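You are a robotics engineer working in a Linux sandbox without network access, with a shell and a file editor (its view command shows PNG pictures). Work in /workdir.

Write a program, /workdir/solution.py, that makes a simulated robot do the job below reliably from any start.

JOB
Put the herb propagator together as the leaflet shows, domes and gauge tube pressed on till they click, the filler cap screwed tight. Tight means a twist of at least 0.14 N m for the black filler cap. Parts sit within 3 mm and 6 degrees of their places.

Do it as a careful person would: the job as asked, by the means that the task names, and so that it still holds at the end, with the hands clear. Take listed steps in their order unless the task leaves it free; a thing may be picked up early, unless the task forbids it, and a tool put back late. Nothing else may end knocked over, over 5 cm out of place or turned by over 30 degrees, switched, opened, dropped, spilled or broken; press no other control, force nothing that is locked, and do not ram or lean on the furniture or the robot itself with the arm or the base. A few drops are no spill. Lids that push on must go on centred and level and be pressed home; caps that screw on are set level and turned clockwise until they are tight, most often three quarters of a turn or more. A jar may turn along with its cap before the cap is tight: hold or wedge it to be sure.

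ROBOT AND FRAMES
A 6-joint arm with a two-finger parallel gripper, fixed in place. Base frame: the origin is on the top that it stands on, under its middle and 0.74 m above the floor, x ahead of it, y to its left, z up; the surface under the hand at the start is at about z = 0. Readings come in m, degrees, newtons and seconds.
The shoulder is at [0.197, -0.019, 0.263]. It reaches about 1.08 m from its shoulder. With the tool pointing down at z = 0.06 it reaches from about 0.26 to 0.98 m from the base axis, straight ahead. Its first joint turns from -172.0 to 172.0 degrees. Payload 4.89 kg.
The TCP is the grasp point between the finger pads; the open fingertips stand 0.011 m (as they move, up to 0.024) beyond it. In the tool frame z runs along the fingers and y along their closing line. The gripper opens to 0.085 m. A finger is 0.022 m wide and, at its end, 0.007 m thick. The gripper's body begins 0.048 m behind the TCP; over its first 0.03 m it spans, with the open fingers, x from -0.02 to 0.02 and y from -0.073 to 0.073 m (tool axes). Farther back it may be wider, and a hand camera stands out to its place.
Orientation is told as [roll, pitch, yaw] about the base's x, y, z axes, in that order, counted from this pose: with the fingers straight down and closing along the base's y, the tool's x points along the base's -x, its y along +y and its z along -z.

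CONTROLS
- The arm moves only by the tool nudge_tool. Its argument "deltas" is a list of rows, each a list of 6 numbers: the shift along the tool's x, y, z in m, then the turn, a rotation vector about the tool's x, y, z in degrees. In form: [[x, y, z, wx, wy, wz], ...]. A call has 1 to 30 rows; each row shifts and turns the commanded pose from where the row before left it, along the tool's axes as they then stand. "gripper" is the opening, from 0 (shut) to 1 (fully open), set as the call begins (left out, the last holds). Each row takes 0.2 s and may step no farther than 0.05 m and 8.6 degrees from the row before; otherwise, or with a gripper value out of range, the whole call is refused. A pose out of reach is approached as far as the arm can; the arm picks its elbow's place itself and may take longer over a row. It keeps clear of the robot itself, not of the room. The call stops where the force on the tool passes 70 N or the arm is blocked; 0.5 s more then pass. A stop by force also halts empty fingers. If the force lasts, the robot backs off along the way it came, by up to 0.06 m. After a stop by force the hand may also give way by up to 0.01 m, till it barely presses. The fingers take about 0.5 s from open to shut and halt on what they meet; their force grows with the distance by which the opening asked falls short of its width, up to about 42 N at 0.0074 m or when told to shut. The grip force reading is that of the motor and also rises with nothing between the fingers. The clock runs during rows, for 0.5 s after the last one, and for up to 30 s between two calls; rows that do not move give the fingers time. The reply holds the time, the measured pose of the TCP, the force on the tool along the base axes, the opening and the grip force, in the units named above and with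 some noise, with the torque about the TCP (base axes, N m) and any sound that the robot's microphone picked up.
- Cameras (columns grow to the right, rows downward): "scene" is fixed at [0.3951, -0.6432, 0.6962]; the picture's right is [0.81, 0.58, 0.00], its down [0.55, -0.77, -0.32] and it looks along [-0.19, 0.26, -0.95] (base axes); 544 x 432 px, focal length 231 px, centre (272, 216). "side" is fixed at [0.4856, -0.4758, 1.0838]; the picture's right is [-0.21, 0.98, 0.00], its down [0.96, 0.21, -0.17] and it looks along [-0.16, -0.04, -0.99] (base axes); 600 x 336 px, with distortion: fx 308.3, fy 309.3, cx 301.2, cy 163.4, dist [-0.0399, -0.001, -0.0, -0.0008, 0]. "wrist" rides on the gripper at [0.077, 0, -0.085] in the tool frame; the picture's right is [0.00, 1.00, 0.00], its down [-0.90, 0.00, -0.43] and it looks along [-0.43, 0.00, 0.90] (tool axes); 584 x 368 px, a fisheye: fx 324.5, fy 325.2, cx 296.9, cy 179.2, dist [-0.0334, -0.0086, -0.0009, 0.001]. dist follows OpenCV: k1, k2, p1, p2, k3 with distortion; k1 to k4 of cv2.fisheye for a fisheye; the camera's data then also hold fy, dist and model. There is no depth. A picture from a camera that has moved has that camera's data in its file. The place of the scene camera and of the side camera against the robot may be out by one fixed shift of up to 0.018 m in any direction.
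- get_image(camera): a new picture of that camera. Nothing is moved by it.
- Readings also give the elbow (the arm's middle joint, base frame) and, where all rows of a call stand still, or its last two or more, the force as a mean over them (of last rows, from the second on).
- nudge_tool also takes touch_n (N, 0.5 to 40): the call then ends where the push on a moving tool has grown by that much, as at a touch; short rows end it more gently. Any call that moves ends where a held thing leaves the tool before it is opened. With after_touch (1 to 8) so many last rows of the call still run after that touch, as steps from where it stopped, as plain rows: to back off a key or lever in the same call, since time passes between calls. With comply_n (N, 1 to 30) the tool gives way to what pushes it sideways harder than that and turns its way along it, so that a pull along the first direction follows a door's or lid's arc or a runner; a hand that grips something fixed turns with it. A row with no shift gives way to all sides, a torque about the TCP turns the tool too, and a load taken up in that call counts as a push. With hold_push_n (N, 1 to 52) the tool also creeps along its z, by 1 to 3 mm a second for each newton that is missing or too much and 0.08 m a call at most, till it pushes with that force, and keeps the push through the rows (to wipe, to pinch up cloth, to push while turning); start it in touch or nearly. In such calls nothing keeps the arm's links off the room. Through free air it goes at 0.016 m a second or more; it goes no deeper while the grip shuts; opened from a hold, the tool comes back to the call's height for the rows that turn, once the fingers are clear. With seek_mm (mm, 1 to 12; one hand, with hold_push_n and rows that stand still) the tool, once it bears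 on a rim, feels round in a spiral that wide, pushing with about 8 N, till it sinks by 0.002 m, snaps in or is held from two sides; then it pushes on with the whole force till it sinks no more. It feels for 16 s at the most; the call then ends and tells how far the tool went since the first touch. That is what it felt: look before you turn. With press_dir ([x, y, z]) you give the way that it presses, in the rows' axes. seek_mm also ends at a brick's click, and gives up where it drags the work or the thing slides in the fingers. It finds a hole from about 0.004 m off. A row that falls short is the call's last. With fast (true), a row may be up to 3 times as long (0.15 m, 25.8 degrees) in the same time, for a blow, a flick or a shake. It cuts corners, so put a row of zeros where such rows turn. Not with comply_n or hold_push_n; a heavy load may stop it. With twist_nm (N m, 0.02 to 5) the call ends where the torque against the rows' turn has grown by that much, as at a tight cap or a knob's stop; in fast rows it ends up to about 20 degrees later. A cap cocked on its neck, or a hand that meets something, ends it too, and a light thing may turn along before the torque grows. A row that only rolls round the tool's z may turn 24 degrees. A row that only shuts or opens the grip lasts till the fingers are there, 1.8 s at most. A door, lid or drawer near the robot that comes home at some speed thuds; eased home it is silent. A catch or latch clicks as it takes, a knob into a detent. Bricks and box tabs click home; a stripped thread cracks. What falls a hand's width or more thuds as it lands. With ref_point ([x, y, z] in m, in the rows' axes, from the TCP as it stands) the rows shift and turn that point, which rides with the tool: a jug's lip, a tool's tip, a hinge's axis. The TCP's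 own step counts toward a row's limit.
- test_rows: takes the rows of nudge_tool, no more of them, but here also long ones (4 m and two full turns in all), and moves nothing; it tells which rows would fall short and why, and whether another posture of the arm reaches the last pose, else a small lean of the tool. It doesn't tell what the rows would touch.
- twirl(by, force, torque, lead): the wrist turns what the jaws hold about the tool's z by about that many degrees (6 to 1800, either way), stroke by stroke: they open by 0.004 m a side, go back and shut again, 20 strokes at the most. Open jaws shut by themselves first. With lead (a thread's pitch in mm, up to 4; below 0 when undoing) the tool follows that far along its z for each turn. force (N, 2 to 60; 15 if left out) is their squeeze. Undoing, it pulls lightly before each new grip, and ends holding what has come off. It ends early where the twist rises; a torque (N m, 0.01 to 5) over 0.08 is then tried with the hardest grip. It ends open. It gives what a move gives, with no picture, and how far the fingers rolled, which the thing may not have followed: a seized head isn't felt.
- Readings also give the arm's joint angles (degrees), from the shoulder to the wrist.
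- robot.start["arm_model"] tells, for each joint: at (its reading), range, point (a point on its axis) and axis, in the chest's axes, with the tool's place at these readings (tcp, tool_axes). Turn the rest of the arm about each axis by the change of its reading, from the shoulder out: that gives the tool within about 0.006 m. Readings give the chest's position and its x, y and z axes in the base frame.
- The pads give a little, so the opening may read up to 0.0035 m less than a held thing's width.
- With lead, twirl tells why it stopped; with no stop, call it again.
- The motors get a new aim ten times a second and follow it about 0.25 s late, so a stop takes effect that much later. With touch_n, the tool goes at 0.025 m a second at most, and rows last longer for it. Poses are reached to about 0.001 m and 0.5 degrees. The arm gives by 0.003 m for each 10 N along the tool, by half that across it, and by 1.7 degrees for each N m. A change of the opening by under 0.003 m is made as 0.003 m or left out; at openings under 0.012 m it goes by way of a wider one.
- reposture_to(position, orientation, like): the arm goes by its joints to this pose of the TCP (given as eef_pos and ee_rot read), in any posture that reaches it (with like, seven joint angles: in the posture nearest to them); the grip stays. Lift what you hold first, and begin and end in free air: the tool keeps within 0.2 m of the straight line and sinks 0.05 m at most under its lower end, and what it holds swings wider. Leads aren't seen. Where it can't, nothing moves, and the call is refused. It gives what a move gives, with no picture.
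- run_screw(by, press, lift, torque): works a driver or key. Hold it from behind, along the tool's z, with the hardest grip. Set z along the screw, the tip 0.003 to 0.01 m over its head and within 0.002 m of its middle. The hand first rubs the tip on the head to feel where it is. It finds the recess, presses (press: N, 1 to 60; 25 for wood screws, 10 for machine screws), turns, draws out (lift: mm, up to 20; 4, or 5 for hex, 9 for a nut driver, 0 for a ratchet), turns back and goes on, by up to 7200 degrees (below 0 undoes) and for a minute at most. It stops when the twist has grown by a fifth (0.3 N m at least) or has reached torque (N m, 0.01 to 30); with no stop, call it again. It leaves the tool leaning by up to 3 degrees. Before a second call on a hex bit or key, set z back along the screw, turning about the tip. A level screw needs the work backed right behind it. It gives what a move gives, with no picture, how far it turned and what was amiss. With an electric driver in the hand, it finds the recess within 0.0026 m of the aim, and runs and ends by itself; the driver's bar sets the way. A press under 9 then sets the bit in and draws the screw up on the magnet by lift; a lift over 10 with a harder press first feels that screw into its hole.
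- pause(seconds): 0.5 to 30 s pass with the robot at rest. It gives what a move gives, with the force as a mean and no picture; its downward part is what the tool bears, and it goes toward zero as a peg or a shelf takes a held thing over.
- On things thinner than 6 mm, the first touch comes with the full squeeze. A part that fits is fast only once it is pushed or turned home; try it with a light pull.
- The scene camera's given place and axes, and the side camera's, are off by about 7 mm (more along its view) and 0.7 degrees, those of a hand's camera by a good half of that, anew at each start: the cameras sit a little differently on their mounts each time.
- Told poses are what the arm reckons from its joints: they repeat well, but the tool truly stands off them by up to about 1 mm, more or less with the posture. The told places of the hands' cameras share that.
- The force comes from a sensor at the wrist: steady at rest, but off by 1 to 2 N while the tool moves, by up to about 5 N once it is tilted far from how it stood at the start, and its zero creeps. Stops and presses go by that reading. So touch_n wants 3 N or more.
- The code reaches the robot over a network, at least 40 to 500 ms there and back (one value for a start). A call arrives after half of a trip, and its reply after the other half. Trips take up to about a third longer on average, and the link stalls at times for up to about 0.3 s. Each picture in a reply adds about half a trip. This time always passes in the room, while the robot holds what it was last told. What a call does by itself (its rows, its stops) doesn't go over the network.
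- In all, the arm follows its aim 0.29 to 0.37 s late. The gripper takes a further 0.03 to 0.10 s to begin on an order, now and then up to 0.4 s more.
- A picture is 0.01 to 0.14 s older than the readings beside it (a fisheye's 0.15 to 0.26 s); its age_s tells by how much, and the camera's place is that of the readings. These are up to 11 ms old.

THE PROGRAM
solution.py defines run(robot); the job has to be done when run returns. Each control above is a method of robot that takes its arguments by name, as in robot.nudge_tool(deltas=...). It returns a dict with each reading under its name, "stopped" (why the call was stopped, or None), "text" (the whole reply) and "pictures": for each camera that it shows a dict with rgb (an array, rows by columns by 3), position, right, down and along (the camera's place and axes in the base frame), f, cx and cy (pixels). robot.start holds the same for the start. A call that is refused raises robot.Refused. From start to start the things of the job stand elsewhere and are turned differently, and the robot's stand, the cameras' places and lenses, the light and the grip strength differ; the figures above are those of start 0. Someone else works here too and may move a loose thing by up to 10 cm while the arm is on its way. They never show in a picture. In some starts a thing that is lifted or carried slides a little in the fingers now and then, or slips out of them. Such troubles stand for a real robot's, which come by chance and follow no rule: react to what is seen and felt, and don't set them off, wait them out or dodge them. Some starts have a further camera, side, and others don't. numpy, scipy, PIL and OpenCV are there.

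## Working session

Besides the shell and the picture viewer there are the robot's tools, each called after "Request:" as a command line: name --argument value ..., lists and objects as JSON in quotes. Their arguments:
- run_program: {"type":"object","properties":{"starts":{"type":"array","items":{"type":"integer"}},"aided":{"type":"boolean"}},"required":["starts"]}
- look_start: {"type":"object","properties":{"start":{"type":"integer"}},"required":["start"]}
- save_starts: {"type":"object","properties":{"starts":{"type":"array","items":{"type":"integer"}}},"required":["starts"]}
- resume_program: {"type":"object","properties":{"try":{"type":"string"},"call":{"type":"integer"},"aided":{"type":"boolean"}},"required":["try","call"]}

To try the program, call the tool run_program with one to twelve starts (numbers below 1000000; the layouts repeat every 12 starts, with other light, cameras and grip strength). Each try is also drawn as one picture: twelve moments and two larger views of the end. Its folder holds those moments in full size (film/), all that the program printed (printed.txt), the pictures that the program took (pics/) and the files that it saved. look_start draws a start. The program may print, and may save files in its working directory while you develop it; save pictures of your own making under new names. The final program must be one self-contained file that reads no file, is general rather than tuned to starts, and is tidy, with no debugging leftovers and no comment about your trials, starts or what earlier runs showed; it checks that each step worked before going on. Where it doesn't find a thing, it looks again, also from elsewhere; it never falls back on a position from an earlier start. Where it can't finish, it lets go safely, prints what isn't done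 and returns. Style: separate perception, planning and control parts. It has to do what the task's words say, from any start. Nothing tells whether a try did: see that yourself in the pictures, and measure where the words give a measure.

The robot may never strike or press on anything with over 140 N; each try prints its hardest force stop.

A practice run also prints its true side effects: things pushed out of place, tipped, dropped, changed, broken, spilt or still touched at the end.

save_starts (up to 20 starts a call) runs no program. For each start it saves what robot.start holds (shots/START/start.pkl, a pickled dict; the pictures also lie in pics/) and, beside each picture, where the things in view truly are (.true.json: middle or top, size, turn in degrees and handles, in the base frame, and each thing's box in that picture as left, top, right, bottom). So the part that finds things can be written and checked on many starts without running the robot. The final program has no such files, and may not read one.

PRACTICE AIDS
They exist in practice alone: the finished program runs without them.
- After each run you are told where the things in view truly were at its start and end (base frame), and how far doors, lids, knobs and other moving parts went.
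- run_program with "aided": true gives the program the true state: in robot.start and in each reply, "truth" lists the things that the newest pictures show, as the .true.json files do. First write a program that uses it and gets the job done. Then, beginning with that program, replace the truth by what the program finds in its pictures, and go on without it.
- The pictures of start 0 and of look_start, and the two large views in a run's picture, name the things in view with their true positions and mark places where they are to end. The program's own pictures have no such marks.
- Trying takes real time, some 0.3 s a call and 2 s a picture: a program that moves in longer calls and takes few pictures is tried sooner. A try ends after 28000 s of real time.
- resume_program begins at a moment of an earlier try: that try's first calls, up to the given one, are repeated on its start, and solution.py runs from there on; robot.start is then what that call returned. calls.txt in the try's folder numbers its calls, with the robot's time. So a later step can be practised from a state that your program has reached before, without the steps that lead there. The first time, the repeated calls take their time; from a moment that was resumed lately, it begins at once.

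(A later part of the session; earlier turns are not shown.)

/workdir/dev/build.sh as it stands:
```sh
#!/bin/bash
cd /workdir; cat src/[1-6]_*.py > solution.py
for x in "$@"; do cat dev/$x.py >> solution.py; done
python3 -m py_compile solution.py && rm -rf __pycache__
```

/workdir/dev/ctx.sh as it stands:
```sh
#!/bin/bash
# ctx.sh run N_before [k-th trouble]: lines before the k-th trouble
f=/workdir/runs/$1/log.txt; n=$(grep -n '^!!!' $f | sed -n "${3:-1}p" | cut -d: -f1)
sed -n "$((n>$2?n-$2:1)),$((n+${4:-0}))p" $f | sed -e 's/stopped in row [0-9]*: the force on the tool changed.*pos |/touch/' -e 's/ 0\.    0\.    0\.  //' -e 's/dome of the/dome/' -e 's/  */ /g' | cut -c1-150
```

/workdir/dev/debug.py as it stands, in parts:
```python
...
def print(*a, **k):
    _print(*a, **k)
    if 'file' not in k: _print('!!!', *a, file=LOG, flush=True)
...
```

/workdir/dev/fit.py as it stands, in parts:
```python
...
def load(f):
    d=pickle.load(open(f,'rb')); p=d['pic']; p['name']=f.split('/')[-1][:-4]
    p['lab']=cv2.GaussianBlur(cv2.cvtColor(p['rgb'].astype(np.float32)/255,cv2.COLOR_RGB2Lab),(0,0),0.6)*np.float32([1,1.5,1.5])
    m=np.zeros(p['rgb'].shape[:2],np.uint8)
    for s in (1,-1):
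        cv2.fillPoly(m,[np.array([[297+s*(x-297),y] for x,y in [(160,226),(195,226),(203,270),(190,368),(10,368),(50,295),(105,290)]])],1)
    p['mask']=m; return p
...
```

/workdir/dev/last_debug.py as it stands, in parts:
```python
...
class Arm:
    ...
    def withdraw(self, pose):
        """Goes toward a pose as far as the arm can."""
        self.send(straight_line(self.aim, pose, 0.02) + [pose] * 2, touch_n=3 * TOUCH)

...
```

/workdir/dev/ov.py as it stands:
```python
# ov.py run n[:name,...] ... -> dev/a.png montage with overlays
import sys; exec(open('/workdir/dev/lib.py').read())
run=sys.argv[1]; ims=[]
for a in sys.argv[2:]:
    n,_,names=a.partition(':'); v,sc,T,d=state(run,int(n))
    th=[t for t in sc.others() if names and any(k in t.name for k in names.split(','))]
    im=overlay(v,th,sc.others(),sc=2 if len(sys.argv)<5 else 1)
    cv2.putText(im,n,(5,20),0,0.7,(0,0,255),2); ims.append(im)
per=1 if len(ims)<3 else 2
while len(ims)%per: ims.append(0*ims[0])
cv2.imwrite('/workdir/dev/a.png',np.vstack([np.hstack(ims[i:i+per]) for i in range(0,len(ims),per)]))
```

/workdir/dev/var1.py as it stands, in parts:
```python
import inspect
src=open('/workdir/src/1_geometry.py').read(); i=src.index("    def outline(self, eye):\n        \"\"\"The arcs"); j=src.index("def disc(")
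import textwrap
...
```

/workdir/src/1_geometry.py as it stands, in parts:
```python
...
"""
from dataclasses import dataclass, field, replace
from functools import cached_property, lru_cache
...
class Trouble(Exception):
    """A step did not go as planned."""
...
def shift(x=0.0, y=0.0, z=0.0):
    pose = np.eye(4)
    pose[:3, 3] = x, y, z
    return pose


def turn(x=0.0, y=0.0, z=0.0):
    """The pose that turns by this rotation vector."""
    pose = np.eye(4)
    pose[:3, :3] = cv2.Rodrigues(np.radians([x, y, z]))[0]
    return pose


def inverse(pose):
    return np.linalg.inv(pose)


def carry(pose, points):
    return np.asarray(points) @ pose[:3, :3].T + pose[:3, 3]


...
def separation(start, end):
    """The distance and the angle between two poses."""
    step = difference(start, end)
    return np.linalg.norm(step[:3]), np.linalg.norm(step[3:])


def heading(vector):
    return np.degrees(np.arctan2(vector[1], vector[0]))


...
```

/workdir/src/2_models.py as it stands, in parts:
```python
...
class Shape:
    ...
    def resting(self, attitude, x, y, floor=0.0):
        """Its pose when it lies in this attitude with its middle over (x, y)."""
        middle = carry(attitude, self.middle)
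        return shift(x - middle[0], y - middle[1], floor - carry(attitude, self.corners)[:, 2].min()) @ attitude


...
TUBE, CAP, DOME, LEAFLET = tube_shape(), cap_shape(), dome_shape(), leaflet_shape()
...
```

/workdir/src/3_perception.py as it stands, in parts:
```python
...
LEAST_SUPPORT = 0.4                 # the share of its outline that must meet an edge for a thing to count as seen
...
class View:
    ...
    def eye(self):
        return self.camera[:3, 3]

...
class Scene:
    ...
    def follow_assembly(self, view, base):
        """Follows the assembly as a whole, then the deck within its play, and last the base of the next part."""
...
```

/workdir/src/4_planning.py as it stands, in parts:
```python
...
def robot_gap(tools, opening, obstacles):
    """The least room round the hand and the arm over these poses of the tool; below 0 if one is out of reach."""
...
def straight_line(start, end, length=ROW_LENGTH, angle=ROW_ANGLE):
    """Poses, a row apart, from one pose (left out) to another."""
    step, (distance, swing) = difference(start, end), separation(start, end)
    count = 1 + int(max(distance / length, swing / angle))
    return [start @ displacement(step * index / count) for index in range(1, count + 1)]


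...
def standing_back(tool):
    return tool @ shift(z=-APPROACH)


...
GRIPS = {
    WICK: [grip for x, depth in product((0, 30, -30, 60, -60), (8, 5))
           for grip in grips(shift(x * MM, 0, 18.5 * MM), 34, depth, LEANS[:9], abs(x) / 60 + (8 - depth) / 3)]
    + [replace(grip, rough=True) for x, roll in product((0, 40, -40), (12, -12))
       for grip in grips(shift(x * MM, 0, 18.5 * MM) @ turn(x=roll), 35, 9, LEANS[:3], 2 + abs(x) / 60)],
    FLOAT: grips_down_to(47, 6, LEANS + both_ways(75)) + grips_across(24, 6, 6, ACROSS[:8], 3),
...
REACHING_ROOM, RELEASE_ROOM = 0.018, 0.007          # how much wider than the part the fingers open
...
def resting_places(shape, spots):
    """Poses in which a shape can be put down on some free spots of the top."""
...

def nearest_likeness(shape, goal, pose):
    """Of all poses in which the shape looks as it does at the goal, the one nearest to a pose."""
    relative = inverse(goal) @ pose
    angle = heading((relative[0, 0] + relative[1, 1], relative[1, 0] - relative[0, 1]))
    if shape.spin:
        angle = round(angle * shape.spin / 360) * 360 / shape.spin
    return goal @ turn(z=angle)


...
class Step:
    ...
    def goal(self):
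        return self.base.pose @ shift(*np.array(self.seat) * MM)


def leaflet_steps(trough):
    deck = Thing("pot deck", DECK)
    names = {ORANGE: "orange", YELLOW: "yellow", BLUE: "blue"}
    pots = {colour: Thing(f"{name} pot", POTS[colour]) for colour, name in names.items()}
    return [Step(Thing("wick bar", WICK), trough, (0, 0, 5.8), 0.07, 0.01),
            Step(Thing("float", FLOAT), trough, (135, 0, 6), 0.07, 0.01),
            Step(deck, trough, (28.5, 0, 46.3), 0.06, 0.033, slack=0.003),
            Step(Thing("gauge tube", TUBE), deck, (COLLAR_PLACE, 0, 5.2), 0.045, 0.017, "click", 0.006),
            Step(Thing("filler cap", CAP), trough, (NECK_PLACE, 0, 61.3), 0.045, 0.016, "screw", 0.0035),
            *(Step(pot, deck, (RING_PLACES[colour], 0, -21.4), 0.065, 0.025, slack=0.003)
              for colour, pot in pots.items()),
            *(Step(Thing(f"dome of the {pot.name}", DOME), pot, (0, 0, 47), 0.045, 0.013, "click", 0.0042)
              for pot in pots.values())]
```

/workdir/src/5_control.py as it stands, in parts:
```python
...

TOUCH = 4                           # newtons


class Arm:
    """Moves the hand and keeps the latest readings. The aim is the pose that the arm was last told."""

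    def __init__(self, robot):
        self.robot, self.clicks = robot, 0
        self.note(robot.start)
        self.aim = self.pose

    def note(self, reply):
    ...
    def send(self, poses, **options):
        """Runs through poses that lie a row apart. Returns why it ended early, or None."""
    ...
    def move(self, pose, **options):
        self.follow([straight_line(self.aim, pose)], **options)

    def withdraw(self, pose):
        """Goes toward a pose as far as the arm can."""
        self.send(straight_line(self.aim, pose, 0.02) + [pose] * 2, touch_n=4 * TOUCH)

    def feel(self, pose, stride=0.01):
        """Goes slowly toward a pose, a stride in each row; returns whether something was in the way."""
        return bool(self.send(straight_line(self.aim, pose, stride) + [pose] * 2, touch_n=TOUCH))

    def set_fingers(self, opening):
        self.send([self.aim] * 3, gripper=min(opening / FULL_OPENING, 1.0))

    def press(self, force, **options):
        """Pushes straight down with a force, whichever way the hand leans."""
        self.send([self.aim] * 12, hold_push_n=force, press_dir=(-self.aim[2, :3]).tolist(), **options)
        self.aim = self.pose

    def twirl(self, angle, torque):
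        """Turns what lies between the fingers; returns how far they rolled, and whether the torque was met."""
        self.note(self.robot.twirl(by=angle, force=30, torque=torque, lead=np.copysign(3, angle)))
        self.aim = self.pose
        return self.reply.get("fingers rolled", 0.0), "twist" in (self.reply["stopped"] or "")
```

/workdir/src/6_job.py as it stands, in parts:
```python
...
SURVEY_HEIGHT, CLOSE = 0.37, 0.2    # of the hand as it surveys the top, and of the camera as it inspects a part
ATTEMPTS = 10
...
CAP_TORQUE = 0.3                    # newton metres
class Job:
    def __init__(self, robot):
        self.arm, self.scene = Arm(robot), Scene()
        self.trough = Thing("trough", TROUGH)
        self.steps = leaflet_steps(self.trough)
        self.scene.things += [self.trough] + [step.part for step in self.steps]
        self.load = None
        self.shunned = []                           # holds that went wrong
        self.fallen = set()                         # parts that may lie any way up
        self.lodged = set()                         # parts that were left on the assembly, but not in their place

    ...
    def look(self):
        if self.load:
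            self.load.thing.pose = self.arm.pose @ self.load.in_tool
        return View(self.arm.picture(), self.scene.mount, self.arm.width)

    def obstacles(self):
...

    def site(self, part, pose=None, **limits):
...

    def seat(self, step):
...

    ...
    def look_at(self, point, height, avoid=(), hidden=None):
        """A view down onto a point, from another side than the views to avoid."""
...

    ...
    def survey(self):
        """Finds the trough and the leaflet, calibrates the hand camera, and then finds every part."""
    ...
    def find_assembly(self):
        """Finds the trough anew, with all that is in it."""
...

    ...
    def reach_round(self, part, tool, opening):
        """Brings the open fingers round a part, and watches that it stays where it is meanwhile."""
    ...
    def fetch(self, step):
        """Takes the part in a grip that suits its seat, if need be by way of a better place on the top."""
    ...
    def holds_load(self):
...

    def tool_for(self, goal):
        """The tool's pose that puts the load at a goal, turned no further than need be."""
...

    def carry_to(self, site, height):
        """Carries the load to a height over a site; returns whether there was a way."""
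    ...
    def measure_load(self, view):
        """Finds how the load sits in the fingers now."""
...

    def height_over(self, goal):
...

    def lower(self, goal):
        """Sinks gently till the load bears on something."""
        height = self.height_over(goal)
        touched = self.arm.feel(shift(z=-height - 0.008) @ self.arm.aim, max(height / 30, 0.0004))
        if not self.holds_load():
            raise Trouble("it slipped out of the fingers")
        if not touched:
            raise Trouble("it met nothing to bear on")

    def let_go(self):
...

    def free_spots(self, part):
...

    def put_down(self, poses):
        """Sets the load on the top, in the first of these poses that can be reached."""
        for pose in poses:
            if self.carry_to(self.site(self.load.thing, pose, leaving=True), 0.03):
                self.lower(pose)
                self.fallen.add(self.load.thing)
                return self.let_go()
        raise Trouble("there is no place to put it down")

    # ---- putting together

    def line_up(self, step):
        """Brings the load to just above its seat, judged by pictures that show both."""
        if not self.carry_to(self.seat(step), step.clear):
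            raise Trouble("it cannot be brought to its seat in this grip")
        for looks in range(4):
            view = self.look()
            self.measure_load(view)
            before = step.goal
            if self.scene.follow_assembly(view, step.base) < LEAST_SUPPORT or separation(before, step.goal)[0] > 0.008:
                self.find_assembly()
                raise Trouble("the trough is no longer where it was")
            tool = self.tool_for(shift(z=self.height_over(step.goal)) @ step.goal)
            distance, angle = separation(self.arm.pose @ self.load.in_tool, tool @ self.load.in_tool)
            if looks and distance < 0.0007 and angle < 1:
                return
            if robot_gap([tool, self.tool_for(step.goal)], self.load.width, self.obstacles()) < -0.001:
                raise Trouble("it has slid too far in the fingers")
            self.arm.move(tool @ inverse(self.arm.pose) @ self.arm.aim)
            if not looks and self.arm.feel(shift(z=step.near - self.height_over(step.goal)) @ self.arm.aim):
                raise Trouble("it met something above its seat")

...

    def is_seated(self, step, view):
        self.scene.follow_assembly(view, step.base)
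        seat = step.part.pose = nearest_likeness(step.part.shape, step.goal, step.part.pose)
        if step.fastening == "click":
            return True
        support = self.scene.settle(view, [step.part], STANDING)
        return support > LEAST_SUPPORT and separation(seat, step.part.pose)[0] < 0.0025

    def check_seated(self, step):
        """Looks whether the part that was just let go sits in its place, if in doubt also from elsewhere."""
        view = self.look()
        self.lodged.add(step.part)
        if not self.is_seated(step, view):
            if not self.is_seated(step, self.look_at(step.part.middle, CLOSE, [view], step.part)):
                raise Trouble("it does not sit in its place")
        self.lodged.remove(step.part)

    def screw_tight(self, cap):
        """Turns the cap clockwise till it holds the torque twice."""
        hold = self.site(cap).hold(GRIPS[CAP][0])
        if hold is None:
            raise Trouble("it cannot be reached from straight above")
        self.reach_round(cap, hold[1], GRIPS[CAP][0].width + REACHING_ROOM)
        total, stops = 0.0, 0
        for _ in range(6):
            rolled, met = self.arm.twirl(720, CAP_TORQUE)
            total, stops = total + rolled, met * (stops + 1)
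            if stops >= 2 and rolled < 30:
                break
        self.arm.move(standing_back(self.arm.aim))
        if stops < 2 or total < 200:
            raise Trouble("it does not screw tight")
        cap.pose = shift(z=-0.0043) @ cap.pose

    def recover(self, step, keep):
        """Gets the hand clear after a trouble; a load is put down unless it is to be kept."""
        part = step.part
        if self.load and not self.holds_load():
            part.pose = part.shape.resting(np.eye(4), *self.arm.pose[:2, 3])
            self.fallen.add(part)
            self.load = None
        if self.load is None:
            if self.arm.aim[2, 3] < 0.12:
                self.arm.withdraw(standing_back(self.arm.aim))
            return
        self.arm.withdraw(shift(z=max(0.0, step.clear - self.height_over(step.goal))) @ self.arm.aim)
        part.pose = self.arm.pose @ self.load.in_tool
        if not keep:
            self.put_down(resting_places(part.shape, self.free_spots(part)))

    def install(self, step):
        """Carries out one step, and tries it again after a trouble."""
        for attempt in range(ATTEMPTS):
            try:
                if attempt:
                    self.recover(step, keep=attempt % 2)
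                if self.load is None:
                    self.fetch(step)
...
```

```bash
cd /workdir && python3 - <<'E'
p='src/5_control.py'; s=open(p).read()
s=s.replace(s[s.index("TOUCH = 4"):s.index("class Arm:")],'''TOUCH, LIGHT_TOUCH = 5, 3           # newtons


''')
s=s.replace("touch_n=4 * TOUCH","touch_n=3 * TOUCH")
s=s.replace(s[s.index("    def feel(self"):s.index("    def set_fingers")],'''    def adjust(self, pose):
        """Brings the measured pose to a nearby one, in spite of the friction in the joints."""
        for _ in range(4):
            distance, angle = separation(self.pose, pose)
            if distance > 0.0003 or angle > 0.3:
                self.move(pose @ inverse(self.pose) @ self.aim)

    def feel(self, pose, stride=0.01, force=TOUCH):
        """Goes slowly toward a pose, a stride in each row; returns whether something was in the way."""
        return bool(self.send(straight_line(self.aim, pose, stride) + [pose] * 2, touch_n=force))

''')
open(p,'w').write(s)

p='src/4_planning.py'; s=open(p).read()
s=s.replace('"click", 0.0042)','"click", 0.003)')
open(p,'w').write(s)

p='src/6_job.py'; s=open(p).read()
def between(a,b): return s[s.index(a):s.index(b)]
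s=s.replace("max(height / 30, 0.0004))","max(height / 30, 0.0004), LIGHT_TOUCH)")
s=s.replace(between("    def line_up(self, step):","    def is_seated(self"),'''    def aim_at_seat(self, step):
        """Sets the load right over its seat, judged by a picture of both; returns whether that took little."""
        view, before = self.look(), step.goal
        self.measure_load(view)
        if self.scene.follow_assembly(view, step.base) < LEAST_SUPPORT or separation(before, step.goal)[0] > 0.008:
            self.find_assembly()
            raise Trouble("the trough is no longer where it was")
        tool = self.tool_for(shift(z=self.height_over(step.goal)) @ step.goal)
        if robot_gap([tool, self.tool_for(step.goal)], self.load.width, self.obstacles()) < -0.001:
            raise Trouble("it has slid too far in the fingers")
        distance, angle = separation(self.arm.pose, tool)
        self.arm.adjust(tool)
        return distance < 0.002 and angle < 1.5

    def line_up(self, step):
        """Brings the load to just above its seat."""
        if not self.carry_to(self.seat(step), step.clear):
            raise Trouble("it cannot be brought to its seat in this grip")
        self.aim_at_seat(step)
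        if self.arm.feel(shift(z=step.near - self.height_over(step.goal)) @ self.arm.aim):
            raise Trouble("it met something above its seat")
        if not any(self.aim_at_seat(step) for _ in range(3)):
            raise Trouble("it does not hold still over its seat")

    def set_in(self, step):
        """Lowers the load onto its seat, feeling for it if it bears on a rim, and presses what has to click."""
        def is_aloft():
            return self.arm.clicks == clicks and self.height_over(step.goal) > step.slack

        clicks, centred = self.arm.clicks, self.arm.pose
        self.lower(step.goal)
        for offset in offsets_round(centred):
            if is_aloft():
                self.arm.move(shift(z=0.003) @ self.arm.aim)
                self.arm.adjust(shift(*offset, self.arm.pose[2, 3] - centred[2, 3]) @ centred)
                self.lower(step.goal)
        if is_aloft():
            self.arm.press(10, seek_mm=4)
        if is_aloft():
            raise Trouble("it does not go into its seat")
        if step.fastening == "click":
            for force in (20, 26, 32):
                if self.arm.clicks == clicks:
                    self.arm.press(force)
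            if self.arm.clicks == clicks:
                raise Trouble("it does not click")

''')
s=s.replace(s[s.index("    def screw_tight(self, cap):"):],'''    def screw_tight(self, cap):
        """Turns the cap clockwise till it holds the torque twice. One that jams early is undone again."""
        grip = GRIPS[CAP][0]
        hold = self.site(cap).hold(grip)
        if hold is None:
            raise Trouble("it cannot be reached from straight above")
        self.reach_round(cap, hold[1], grip.width + REACHING_ROOM)
        total, stops = 0.0, 0
        for _ in range(6):
            rolled, met = self.arm.twirl(720, CAP_TORQUE)
            total, stops = total + rolled, met * (stops + 1)
            if stops >= 2 and rolled < 30:
                break
        is_tight = stops >= 2 and total > 200
        if not is_tight:
            self.arm.twirl(-min(total + 180, 900), 3 * CAP_TORQUE)
            self.arm.set_fingers(grip.width + REACHING_ROOM)
        self.arm.move(standing_back(self.arm.aim))
        if not is_tight:
            raise Trouble("it does not screw tight")
        cap.pose = shift(z=-0.0043) @ cap.pose

    def recover(self, step, keep):
        """Gets the hand clear after a trouble; a load is put down unless it is to be kept."""
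        part = step.part
        if self.load and not self.holds_load():
            last, self.load = carry(self.arm.pose @ self.load.in_tool, part.shape.middle), None
            part.pose = part.shape.resting(np.eye(4), *last[:2])
            self.fallen.add(part)
            if np.linalg.norm(last[:2] - step.goal[:2, 3]) < 0.02:
                part.pose = step.goal
                self.lodged.add(part)
        if self.load is None:
            if self.arm.aim[2, 3] < 0.17:
                self.arm.withdraw(standing_back(self.arm.aim))
            return
        self.arm.withdraw(shift(z=max(0.0, step.clear - self.height_over(step.goal))) @ self.arm.aim)
        part.pose = self.arm.pose @ self.load.in_tool
        if not keep:
            self.put_down(resting_places(part.shape, self.free_spots(part)))

    def install(self, step):
        """Carries out one step, and tries it again after a trouble."""
        for attempt in range(ATTEMPTS):
            try:
                if attempt:
                    self.recover(step, keep=attempt % 2)
                if self.load is None:
                    self.fetch(step)
                self.line_up(step)
                self.set_in(step)
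                self.let_go()
                self.check_seated(step)
                if step.fastening == "screw":
                    self.screw_tight(step.part)
                self.scene.assembly[step.part] = step.base
                return
            except self.troubles as trouble:
                print(f"{step.part.name}: {trouble}")
        raise Trouble(f"the {step.part.name} could not be fitted")

    def give_up(self, step):
        """Leaves the load on the top, or else on whatever is under it."""
        with suppress(*self.troubles):
            self.recover(step, keep=False)
        with suppress(*self.troubles):
            if self.load:
                self.arm.feel(shift(z=-self.height_over(np.eye(4)) - 0.02) @ self.arm.aim)
                self.let_go()

    def run(self):
        left = list(self.steps)
        try:
            self.survey()
            while left:
                self.install(left[0])
                left.pop(0)
            print("The propagator is put together.")
        except self.troubles as trouble:
            self.give_up(left[0])
            print(f"Stopped: {trouble}. Not done: {', '.join(step.part.name for step in left)}.")


def run(robot):
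    Job(robot).run()
''')
s=s.replace('''        self.load = None
        self.shunned''','''        self.load, self.troubles = None, (Trouble, robot.Refused)
        self.shunned''')
s=s.replace('''        view = self.look()
        self.lodged.add(step.part)
        if not self.is_seated(step, view):
            if not self.is_seated(step, self.look_at(step.part.middle, CLOSE, [view], step.part)):
                raise Trouble("it does not sit in its place")
        self.lodged.remove(step.part)
''','''        view = self.look()
        if not self.is_seated(step, view):
            if not self.is_seated(step, self.look_at(step.part.middle, CLOSE, [view], step.part)):
                raise Trouble("it does not sit in its place")
''')
s=s.replace('''                self.let_go()
                self.check_seated(step)
''','''                self.lodged.add(step.part)
                self.let_go()
                self.check_seated(step)
''')
s=s.replace("# parts that were left on the assembly, but not in their place","# parts that were left on the assembly")
open(p,'w').write(s)

p='src/4_planning.py'; s=open(p).read()
s=s.replace('''def nearest_likeness(''','''def offsets_round(tool, radius=0.0016):
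    """Level shifts that search round the tool's place, first where its camera judges worst, and lead back."""
    ahead = heading(tool[:3, 1]) + 90
    return [carry(turn(z=ahead + angle), (radius, 0, 0))[:2] for angle in (0, 180, 60, 240, 120, 300)] + [(0, 0)]


def nearest_likeness(''')
open(p,'w').write(s)
p='src/1_geometry.py'; s=open(p).read()
s=s.replace("from dataclasses import","from contextlib import suppress\nfrom dataclasses import")
open(p,'w').write(s)
E
dev/build.sh debug
```

```text
(no output)
```

Request:
run_program --starts '[36,38,40,42,44,47]' --aided true

```text
start 36: the program ran to its end; ended at 112 s after 55 calls; force stops 1, the hardest at 70 N; side effects: none; picture: runs/024_start36/film.png
truly, at the start (base frame, m): green herb trough middle [0.265, -0.516, 0.035], turned 87.0 degrees; felt wick bar middle [0.228, -0.814, 0.009], turned 167.0 degrees; red float middle [0.124, -0.383, 0.034], turned 24.0 degrees; cream pot deck middle [0.117, -0.559, 0.01], turned 90.0 degrees; orange basil pot middle [0.008, -0.771, 0.033], turned 15.0 degrees; yellow thyme pot middle [0.285, -0.979, 0.033], turned 28.0 degrees; blue mint pot middle [0.462, -0.504, 0.033], turned -136.0 degrees; clear dome middle [0.195, -0.145, 0.031], turned 65.0 degrees; clear dome middle [0.455, -0.356, 0.031], turned -132.0 degrees; clear dome middle [0.262, -0.253, 0.031], turned -21.0 degrees; clear gauge tube middle [0.156, -0.321, 0.013], turned 154.0 degrees; black filler cap middle [0.32, -0.159, 0.008], turned 34.0 degrees; herb propagator leaflet middle [-0.065, -0.505, 0.133], turned 92.0 degrees
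truly, at the end (base frame, m): green herb trough middle [0.265, -0.516, 0.035], turned 87.0 degrees; felt wick bar middle [0.228, -0.815, 0.009], turned 167.0 degrees; red float middle [0.124, -0.383, 0.034], turned 24.0 degrees; cream pot deck middle [0.117, -0.559, 0.01], turned 90.0 degrees; orange basil pot middle [0.008, -0.771, 0.033], turned 15.0 degrees; yellow thyme pot middle [0.285, -0.979, 0.033], turned 28.0 degrees; blue mint pot middle [0.462, -0.504, 0.033], turned -136.0 degrees; clear dome middle [0.195, -0.145, 0.031], turned 65.0 degrees; clear dome middle [0.455, -0.356, 0.031], turned -132.0 degrees; clear dome middle [0.262, -0.253, 0.031], turned -21.0 degrees; clear gauge tube middle [0.156, -0.321, 0.013], turned 154.0 degrees; black filler cap middle [0.32, -0.159, 0.008], turned 34.0 degrees; herb propagator leaflet middle [-0.065, -0.505, 0.133], turned 92.0 degrees
wick bar: it is not to be made out in the fingers
wick bar: it has slid too far in the fingers
wick bar: there is no place to put it down
wick bar: it cannot be brought to its seat in this grip
wick bar: there is no place to put it down
wick bar: it cannot be brought to its seat in this grip
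wick bar: there is no place to put it down
wick bar: it cannot be brought to its seat in this grip
wick bar: there is no place to put it down
wick bar: it cannot be brought to its seat in this grip
Stopped: the wick bar could not be fitted. Not done: wick bar, float, pot deck, gauge tube, filler cap, orange pot, yellow pot, blue pot, dome of the orange pot, dome of the yellow pot, dome of the blue pot.

start 38: the program ran to its end; ended at 850 s after 486 calls; force stops 0; side effects: none; picture: runs/024_start38/film.png
truly, at the start (base frame, m): green herb trough middle [0.145, 0.555, 0.035], turned 88.0 degrees; felt wick bar middle [-0.041, 0.275, 0.009], turned 102.0 degrees; red float middle [0.093, 0.773, 0.034], turned 158.0 degrees; cream pot deck middle [0.006, 0.531, 0.01], turned 80.0 degrees; orange basil pot middle [0.183, 0.298, 0.033], turned 104.0 degrees; yellow thyme pot middle [0.247, 0.161, 0.033], turned -100.0 degrees; blue mint pot middle [0.314, 0.408, 0.033], turned 93.0 degrees; clear dome middle [0.012, 0.804, 0.031], turned 168.0 degrees; clear dome middle [0.248, 0.696, 0.031], turned 177.0 degrees; clear dome middle [0.3, 0.601, 0.031], turned 100.0 degrees; clear gauge tube middle [0.092, 0.945, 0.013], turned -1.0 degrees; black filler cap middle [0.277, 0.777, 0.008], turned -114.0 degrees
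truly, at the end (base frame, m): green herb trough middle [0.144, 0.554, 0.035], turned 88.0 degrees; felt wick bar middle [0.144, 0.553, 0.015], turned 88.0 degrees; red float middle [0.149, 0.689, 0.04], turned -158.0 degrees; cream pot deck middle [0.146, 0.581, 0.056], turned 88.0 degrees; orange basil pot middle [0.144, 0.48, 0.058], turned 128.0 degrees; yellow thyme pot middle [0.145, 0.553, 0.058], turned -72.0 degrees; blue mint pot middle [0.148, 0.625, 0.058], turned 122.0 degrees; clear dome middle [0.148, 0.625, 0.103], turned 153.0 degrees; clear dome middle [0.145, 0.553, 0.103], turned -169.0 degrees; clear dome middle [0.144, 0.48, 0.103], turned 106.0 degrees; clear gauge tube middle [0.149, 0.688, 0.076], turned -132.0 degrees; black filler cap middle [0.14, 0.414, 0.065], turned 66.0 degrees; herb propagator leaflet middle [-0.211, 0.619, 0.133], turned 91.0 degrees
wick bar: the arm stopped on its way (stopped in row 6: the held thing left the tool; the commanded pose is now the measured one)
dome of the blue pot: it met something above its seat
The propagator is put together.

start 40: the program ran to its end; ended at 717 s after 418 calls; force stops 0; side effects: none; picture: runs/024_start40/film.png
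truly, at the start (base frame, m): green herb trough middle [0.551, -0.137, 0.035], turned -179.0 degrees; felt wick bar middle [0.86, -0.349, 0.009], turned 143.0 degrees; red float middle [0.282, -0.131, 0.034], turned -116.0 degrees; cream pot deck middle [0.521, -0.258, 0.01], turned 179.0 degrees; orange basil pot middle [0.787, -0.177, 0.033], turned 57.0 degrees; yellow thyme pot middle [0.934, -0.074, 0.033], turned -123.0 degrees; blue mint pot middle [0.642, 0.07, 0.033], turned -4.0 degrees; clear dome middle [0.355, 0.049, 0.031], turned -123.0 degrees; clear dome middle [0.075, -0.251, 0.031], turned 74.0 degrees; clear dome middle [0.571, -0.026, 0.031], turned -86.0 degrees; clear gauge tube middle [0.162, -0.142, 0.013], turned 97.0 degrees; black filler cap middle [0.229, -0.025, 0.008], turned 28.0 degrees
truly, at the end (base frame, m): green herb trough middle [0.552, -0.137, 0.035], turned -179.0 degrees; felt wick bar middle [0.551, -0.137, 0.015], turned -178.0 degrees; red float middle [0.417, -0.141, 0.04], turned -31.0 degrees; cream pot deck middle [0.524, -0.138, 0.056], turned -179.0 degrees; orange basil pot middle [0.626, -0.136, 0.058], turned 72.0 degrees; yellow thyme pot middle [0.552, -0.137, 0.058], turned -136.0 degrees; blue mint pot middle [0.481, -0.139, 0.058], turned -33.0 degrees; clear dome middle [0.552, -0.137, 0.103], turned -131.0 degrees; clear dome middle [0.481, -0.139, 0.103], turned 105.0 degrees; clear dome middle [0.626, -0.136, 0.103], turned -100.0 degrees; clear gauge tube middle [0.418, -0.14, 0.076], turned 145.0 degrees; black filler cap middle [0.692, -0.134, 0.065], turned -132.0 degrees; herb propagator leaflet middle [0.515, -0.437, 0.133], turned 175.0 degrees
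The propagator is put together.

start 42: the program ran to its end; ended at 859 s after 384 calls; force stops 0; side effects: none; picture: runs/024_start42/film.png
truly, at the start (base frame, m): green herb trough middle [0.548, -0.108, 0.035], turned -152.0 degrees; felt wick bar middle [0.778, -0.499, 0.009], turned 82.0 degrees; red float middle [0.3, -0.383, 0.034], turned -127.0 degrees; cream pot deck middle [0.572, -0.34, 0.01], turned -170.0 degrees; orange basil pot middle [0.921, -0.357, 0.033], turned 12.0 degrees; yellow thyme pot middle [0.778, -0.105, 0.033], turned 14.0 degrees; blue mint pot middle [0.897, -0.206, 0.033], turned 112.0 degrees; clear dome middle [0.284, -0.104, 0.031], turned 15.0 degrees; clear dome middle [0.24, -0.297, 0.031], turned -153.0 degrees; clear dome middle [0.142, -0.276, 0.031], turned -44.0 degrees; clear gauge tube middle [0.38, -0.301, 0.013], turned 74.0 degrees; black filler cap middle [0.201, -0.122, 0.008], turned -73.0 degrees; herb propagator leaflet middle [0.52, -0.563, 0.133], turned -180.0 degrees
truly, at the end (base frame, m): green herb trough middle [0.548, -0.109, 0.035], turned -152.0 degrees; felt wick bar middle [0.548, -0.109, 0.015], turned -152.0 degrees; red float middle [0.428, -0.172, 0.04], turned -102.0 degrees; cream pot deck middle [0.523, -0.122, 0.056], turned -152.0 degrees; orange basil pot middle [0.613, -0.075, 0.058], turned 17.0 degrees; yellow thyme pot middle [0.549, -0.108, 0.058], turned -3.0 degrees; blue mint pot middle [0.486, -0.142, 0.058], turned 110.0 degrees; clear dome middle [0.613, -0.075, 0.103], turned 27.0 degrees; clear dome middle [0.549, -0.108, 0.103], turned -111.0 degrees; clear dome middle [0.486, -0.142, 0.103], turned 28.0 degrees; clear gauge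 tube middle [0.429, -0.171, 0.076], turned 100.0 degrees; black filler cap middle [0.672, -0.044, 0.065], turned 136.0 degrees; herb propagator leaflet middle [0.52, -0.563, 0.133], turned -180.0 degrees
filler cap: the trough is no longer where it was
The propagator is put together.

start 44: the program ran to its end; ended at 104 s after 64 calls; force stops 1, the hardest at 70 N; side effects: none; picture: runs/024_start44/film.png
truly, at the start (base frame, m): green herb trough middle [0.215, -0.536, 0.035], turned 136.0 degrees; felt wick bar middle [0.36, -0.844, 0.009], turned 98.0 degrees; red float middle [0.198, -0.279, 0.034], turned 39.0 degrees; cream pot deck middle [0.102, -0.605, 0.01], turned 129.0 degrees; orange basil pot middle [0.415, -0.456, 0.033], turned -106.0 degrees; yellow thyme pot middle [0.415, -0.723, 0.033], turned -28.0 degrees; blue mint pot middle [0.499, -0.606, 0.033], turned 159.0 degrees; clear dome middle [-0.142, -0.274, 0.031], turned -43.0 degrees; clear dome middle [0.038, -0.346, 0.031], turned -152.0 degrees; clear dome middle [0.296, -0.39, 0.031], turned -135.0 degrees; clear gauge tube middle [-0.053, -0.461, 0.013], turned -92.0 degrees; black filler cap middle [-0.047, -0.316, 0.008], turned 166.0 degrees; herb propagator leaflet middle [-0.082, -0.678, 0.133], turned 132.0 degrees
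truly, at the end (base frame, m): green herb trough middle [0.215, -0.536, 0.035], turned 136.0 degrees; felt wick bar middle [0.359, -0.844, 0.009], turned 98.0 degrees; red float middle [0.198, -0.279, 0.034], turned 39.0 degrees; cream pot deck middle [0.102, -0.605, 0.01], turned 129.0 degrees; orange basil pot middle [0.415, -0.456, 0.033], turned -106.0 degrees; yellow thyme pot middle [0.415, -0.723, 0.033], turned -28.0 degrees; blue mint pot middle [0.499, -0.606, 0.033], turned 159.0 degrees; clear dome middle [-0.142, -0.274, 0.031], turned -43.0 degrees; clear dome middle [0.038, -0.346, 0.031], turned -152.0 degrees; clear dome middle [0.296, -0.39, 0.031], turned -135.0 degrees; clear gauge tube middle [-0.053, -0.461, 0.013], turned -92.0 degrees; black filler cap middle [-0.047, -0.316, 0.008], turned 166.0 degrees; herb propagator leaflet middle [-0.082, -0.678, 0.133], turned 132.0 degrees
wick bar: it is not to be made out in the fingers
wick bar: it is not to be made out in the fingers
wick bar: there is no place to put it down
wick bar: it is not to be made out in the fingers
wick bar: there is no place to put it down
wick bar: it is not to be made out in the fingers
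wick bar: there is no place to put it down
wick bar: it has slid too far in the fingers
wick bar: there is no place to put it down
wick bar: it cannot be brought to its seat in this grip
Stopped: the wick bar could not be fitted. Not done: wick bar, float, pot deck, gauge tube, filler cap, orange pot, yellow pot, blue pot, dome of the orange pot, dome of the yellow pot, dome of the blue pot.

start 47: the program ran to its end; ended at 697 s after 413 calls; force stops 0; side effects: none; picture: runs/024_start47/film.png
truly, at the start (base frame, m): green herb trough middle [0.324, -0.514, 0.035], turned 91.0 degrees; felt wick bar middle [0.047, -0.821, 0.009], turned 180.0 degrees; red float middle [0.414, -0.26, 0.034], turned 14.0 degrees; cream pot deck middle [0.195, -0.532, 0.01], turned 97.0 degrees; orange basil pot middle [0.507, -0.641, 0.033], turned 24.0 degrees; yellow thyme pot middle [0.417, -0.827, 0.033], turned -127.0 degrees; blue mint pot middle [0.243, -0.76, 0.033], turned -128.0 degrees; clear dome middle [0.344, -0.223, 0.031], turned -3.0 degrees; clear dome middle [0.239, -0.294, 0.031], turned -88.0 degrees; clear dome middle [0.338, -0.133, 0.031], turned 143.0 degrees; clear gauge tube middle [0.178, -0.161, 0.013], turned 62.0 degrees; black filler cap middle [0.165, -0.282, 0.008], turned 48.0 degrees; herb propagator leaflet middle [-0.06, -0.471, 0.133], turned 92.0 degrees
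truly, at the end (base frame, m): green herb trough middle [0.324, -0.514, 0.035], turned 91.0 degrees; felt wick bar middle [0.324, -0.515, 0.015], turned -89.0 degrees; red float middle [0.321, -0.379, 0.04], turned -16.0 degrees; cream pot deck middle [0.324, -0.486, 0.056], turned 91.0 degrees; orange basil pot middle [0.326, -0.587, 0.058], turned 9.0 degrees; yellow thyme pot middle [0.325, -0.515, 0.058], turned -127.0 degrees; blue mint pot middle [0.323, -0.442, 0.058], turned -112.0 degrees; clear dome middle [0.325, -0.515, 0.103], turned -17.0 degrees; clear dome middle [0.326, -0.587, 0.103], turned -87.0 degrees; clear dome middle [0.323, -0.442, 0.103], turned 113.0 degrees; clear gauge tube middle [0.322, -0.38, 0.076], turned 76.0 degrees; black filler cap middle [0.327, -0.654, 0.065], turned -100.0 degrees; herb propagator leaflet middle [-0.06, -0.471, 0.133], turned 92.0 degrees
gauge tube: it is no longer where it was
The propagator is put together.
```

```bash
cd /workdir; dev/ctx.sh 024_start36 12 1 8; dev/ctx.sh 024_start44 9 1 1; python3 dev/ov.py 024_start36 12:wick 13:wick 14:wick
```

```text
 grasp wick bar 0 (228.7 -815.2 33.9 | h166.4 lean0.0) gap10.5
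 look 10 (228.8 -815.3 68.4 | h166.5 lean0.1) call 31 t72 real72
 fit wick bar 1 0.93 >0.93 0.3 0.2 -0.0 err[0.9 -0.9 0.3] tilt0
 look 11 (229.1 -815.0 33.7 | h166.5 lean0.1) call 33 t75 real74
 fit wick bar 1 0.92 >0.92 0.0 0.0 0.0 err[0.9 -0.9 0.3] tilt0
 stop: row 1: the force on the tool passed its limit | heard None (229.1 -815.3 35.3 | h166.5 lean0.1) [0.2, 0.4, 1.7] w31.9
 look 12 (229.1 -815.3 35.3 | h166.5 lean0.1) call 35 t77 real75
 fit wick bar 1 0.89 >0.89 -0.1 -0.6 -0.2 err[0.8 -0.8 0.2] tilt0
 width 31.9
 look 13 (265.1 -517.1 110.1 | h86.9 lean0.1) call 38 t83 real77
 INHAND wick bar moved(tool) [-299.7 -20.1 75.1] tilt 0 vs 0 w32.5
 fit wick bar 1 0.00/0.29/0.11/0.25 >0.29 0.0 0.0 0.0 -0.0 -0.0 0.0 err[36.5 298.2 75.1] tilt0
!!! wick bar: it is not to be made out in the fingers
 look 14 (265.0 -517.1 110.6 | h86.9 lean0.1) call 42 t88 real79
 INHAND wick bar moved(tool) [-299.7 -20. 75.6] tilt 0 vs 0 w32.5
 fit wick bar 1 0.00/0.29/0.10/0.57 >0.57 0.5 0.1 28.1 1.1 -0.3 -0.3 err[36.9 298.3 103.7] tilt0
 fit trough 1 0.90 >0.90 -0.2 0.0 -0.0 err[0.0 -0.9 0.1] tilt0
!!! wick bar: it has slid too far in the fingers
!!! wick bar: there is no place to put it down
!!! wick bar: it cannot be brought to its seat in this grip
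!!! wick bar: there is no place to put it down
 look 11 (359.3 -844.6 33.6 | h97.7 lean0.1) call 33 t66 real70
 fit wick bar 1 0.90 >0.90 0.1 -0.2 0.0 err[-0.3 -0.6 0.3] tilt0
 stop: row 1: the force on the tool passed its limit | heard None (359.4 -845.0 35.2 | h97.7 lean0.1) [0.6, 0.6, 1.7] w32.0
 look 12 (359.4 -845.0 35.2 | h97.7 lean0.1) call 35 t67 real71
 fit wick bar 1 0.88 >0.88 -0.1 -0.4 -0.3 err[0.3 -1.0 0.3] tilt0
 width 32.0
 look 13 (214.8 -536.1 110.0 | h136.1 lean0.3) call 38 t72 real73
 INHAND wick bar moved(tool) [-317.6 -121.2 75.1] tilt 0 vs 0 w32.4
 fit wick bar 1 0.22/0.14/0.14/0.46 >0.22 0.0 -0.0 0.0 -0.0 0.0 -0.0 err[-144.4 307.8 75.1] tilt0
!!! wick bar: it is not to be made out in the fingers
 look 14 (215.0 -536.2 109.4 | h136.1 lean0.3) call 42 t76 real75
```

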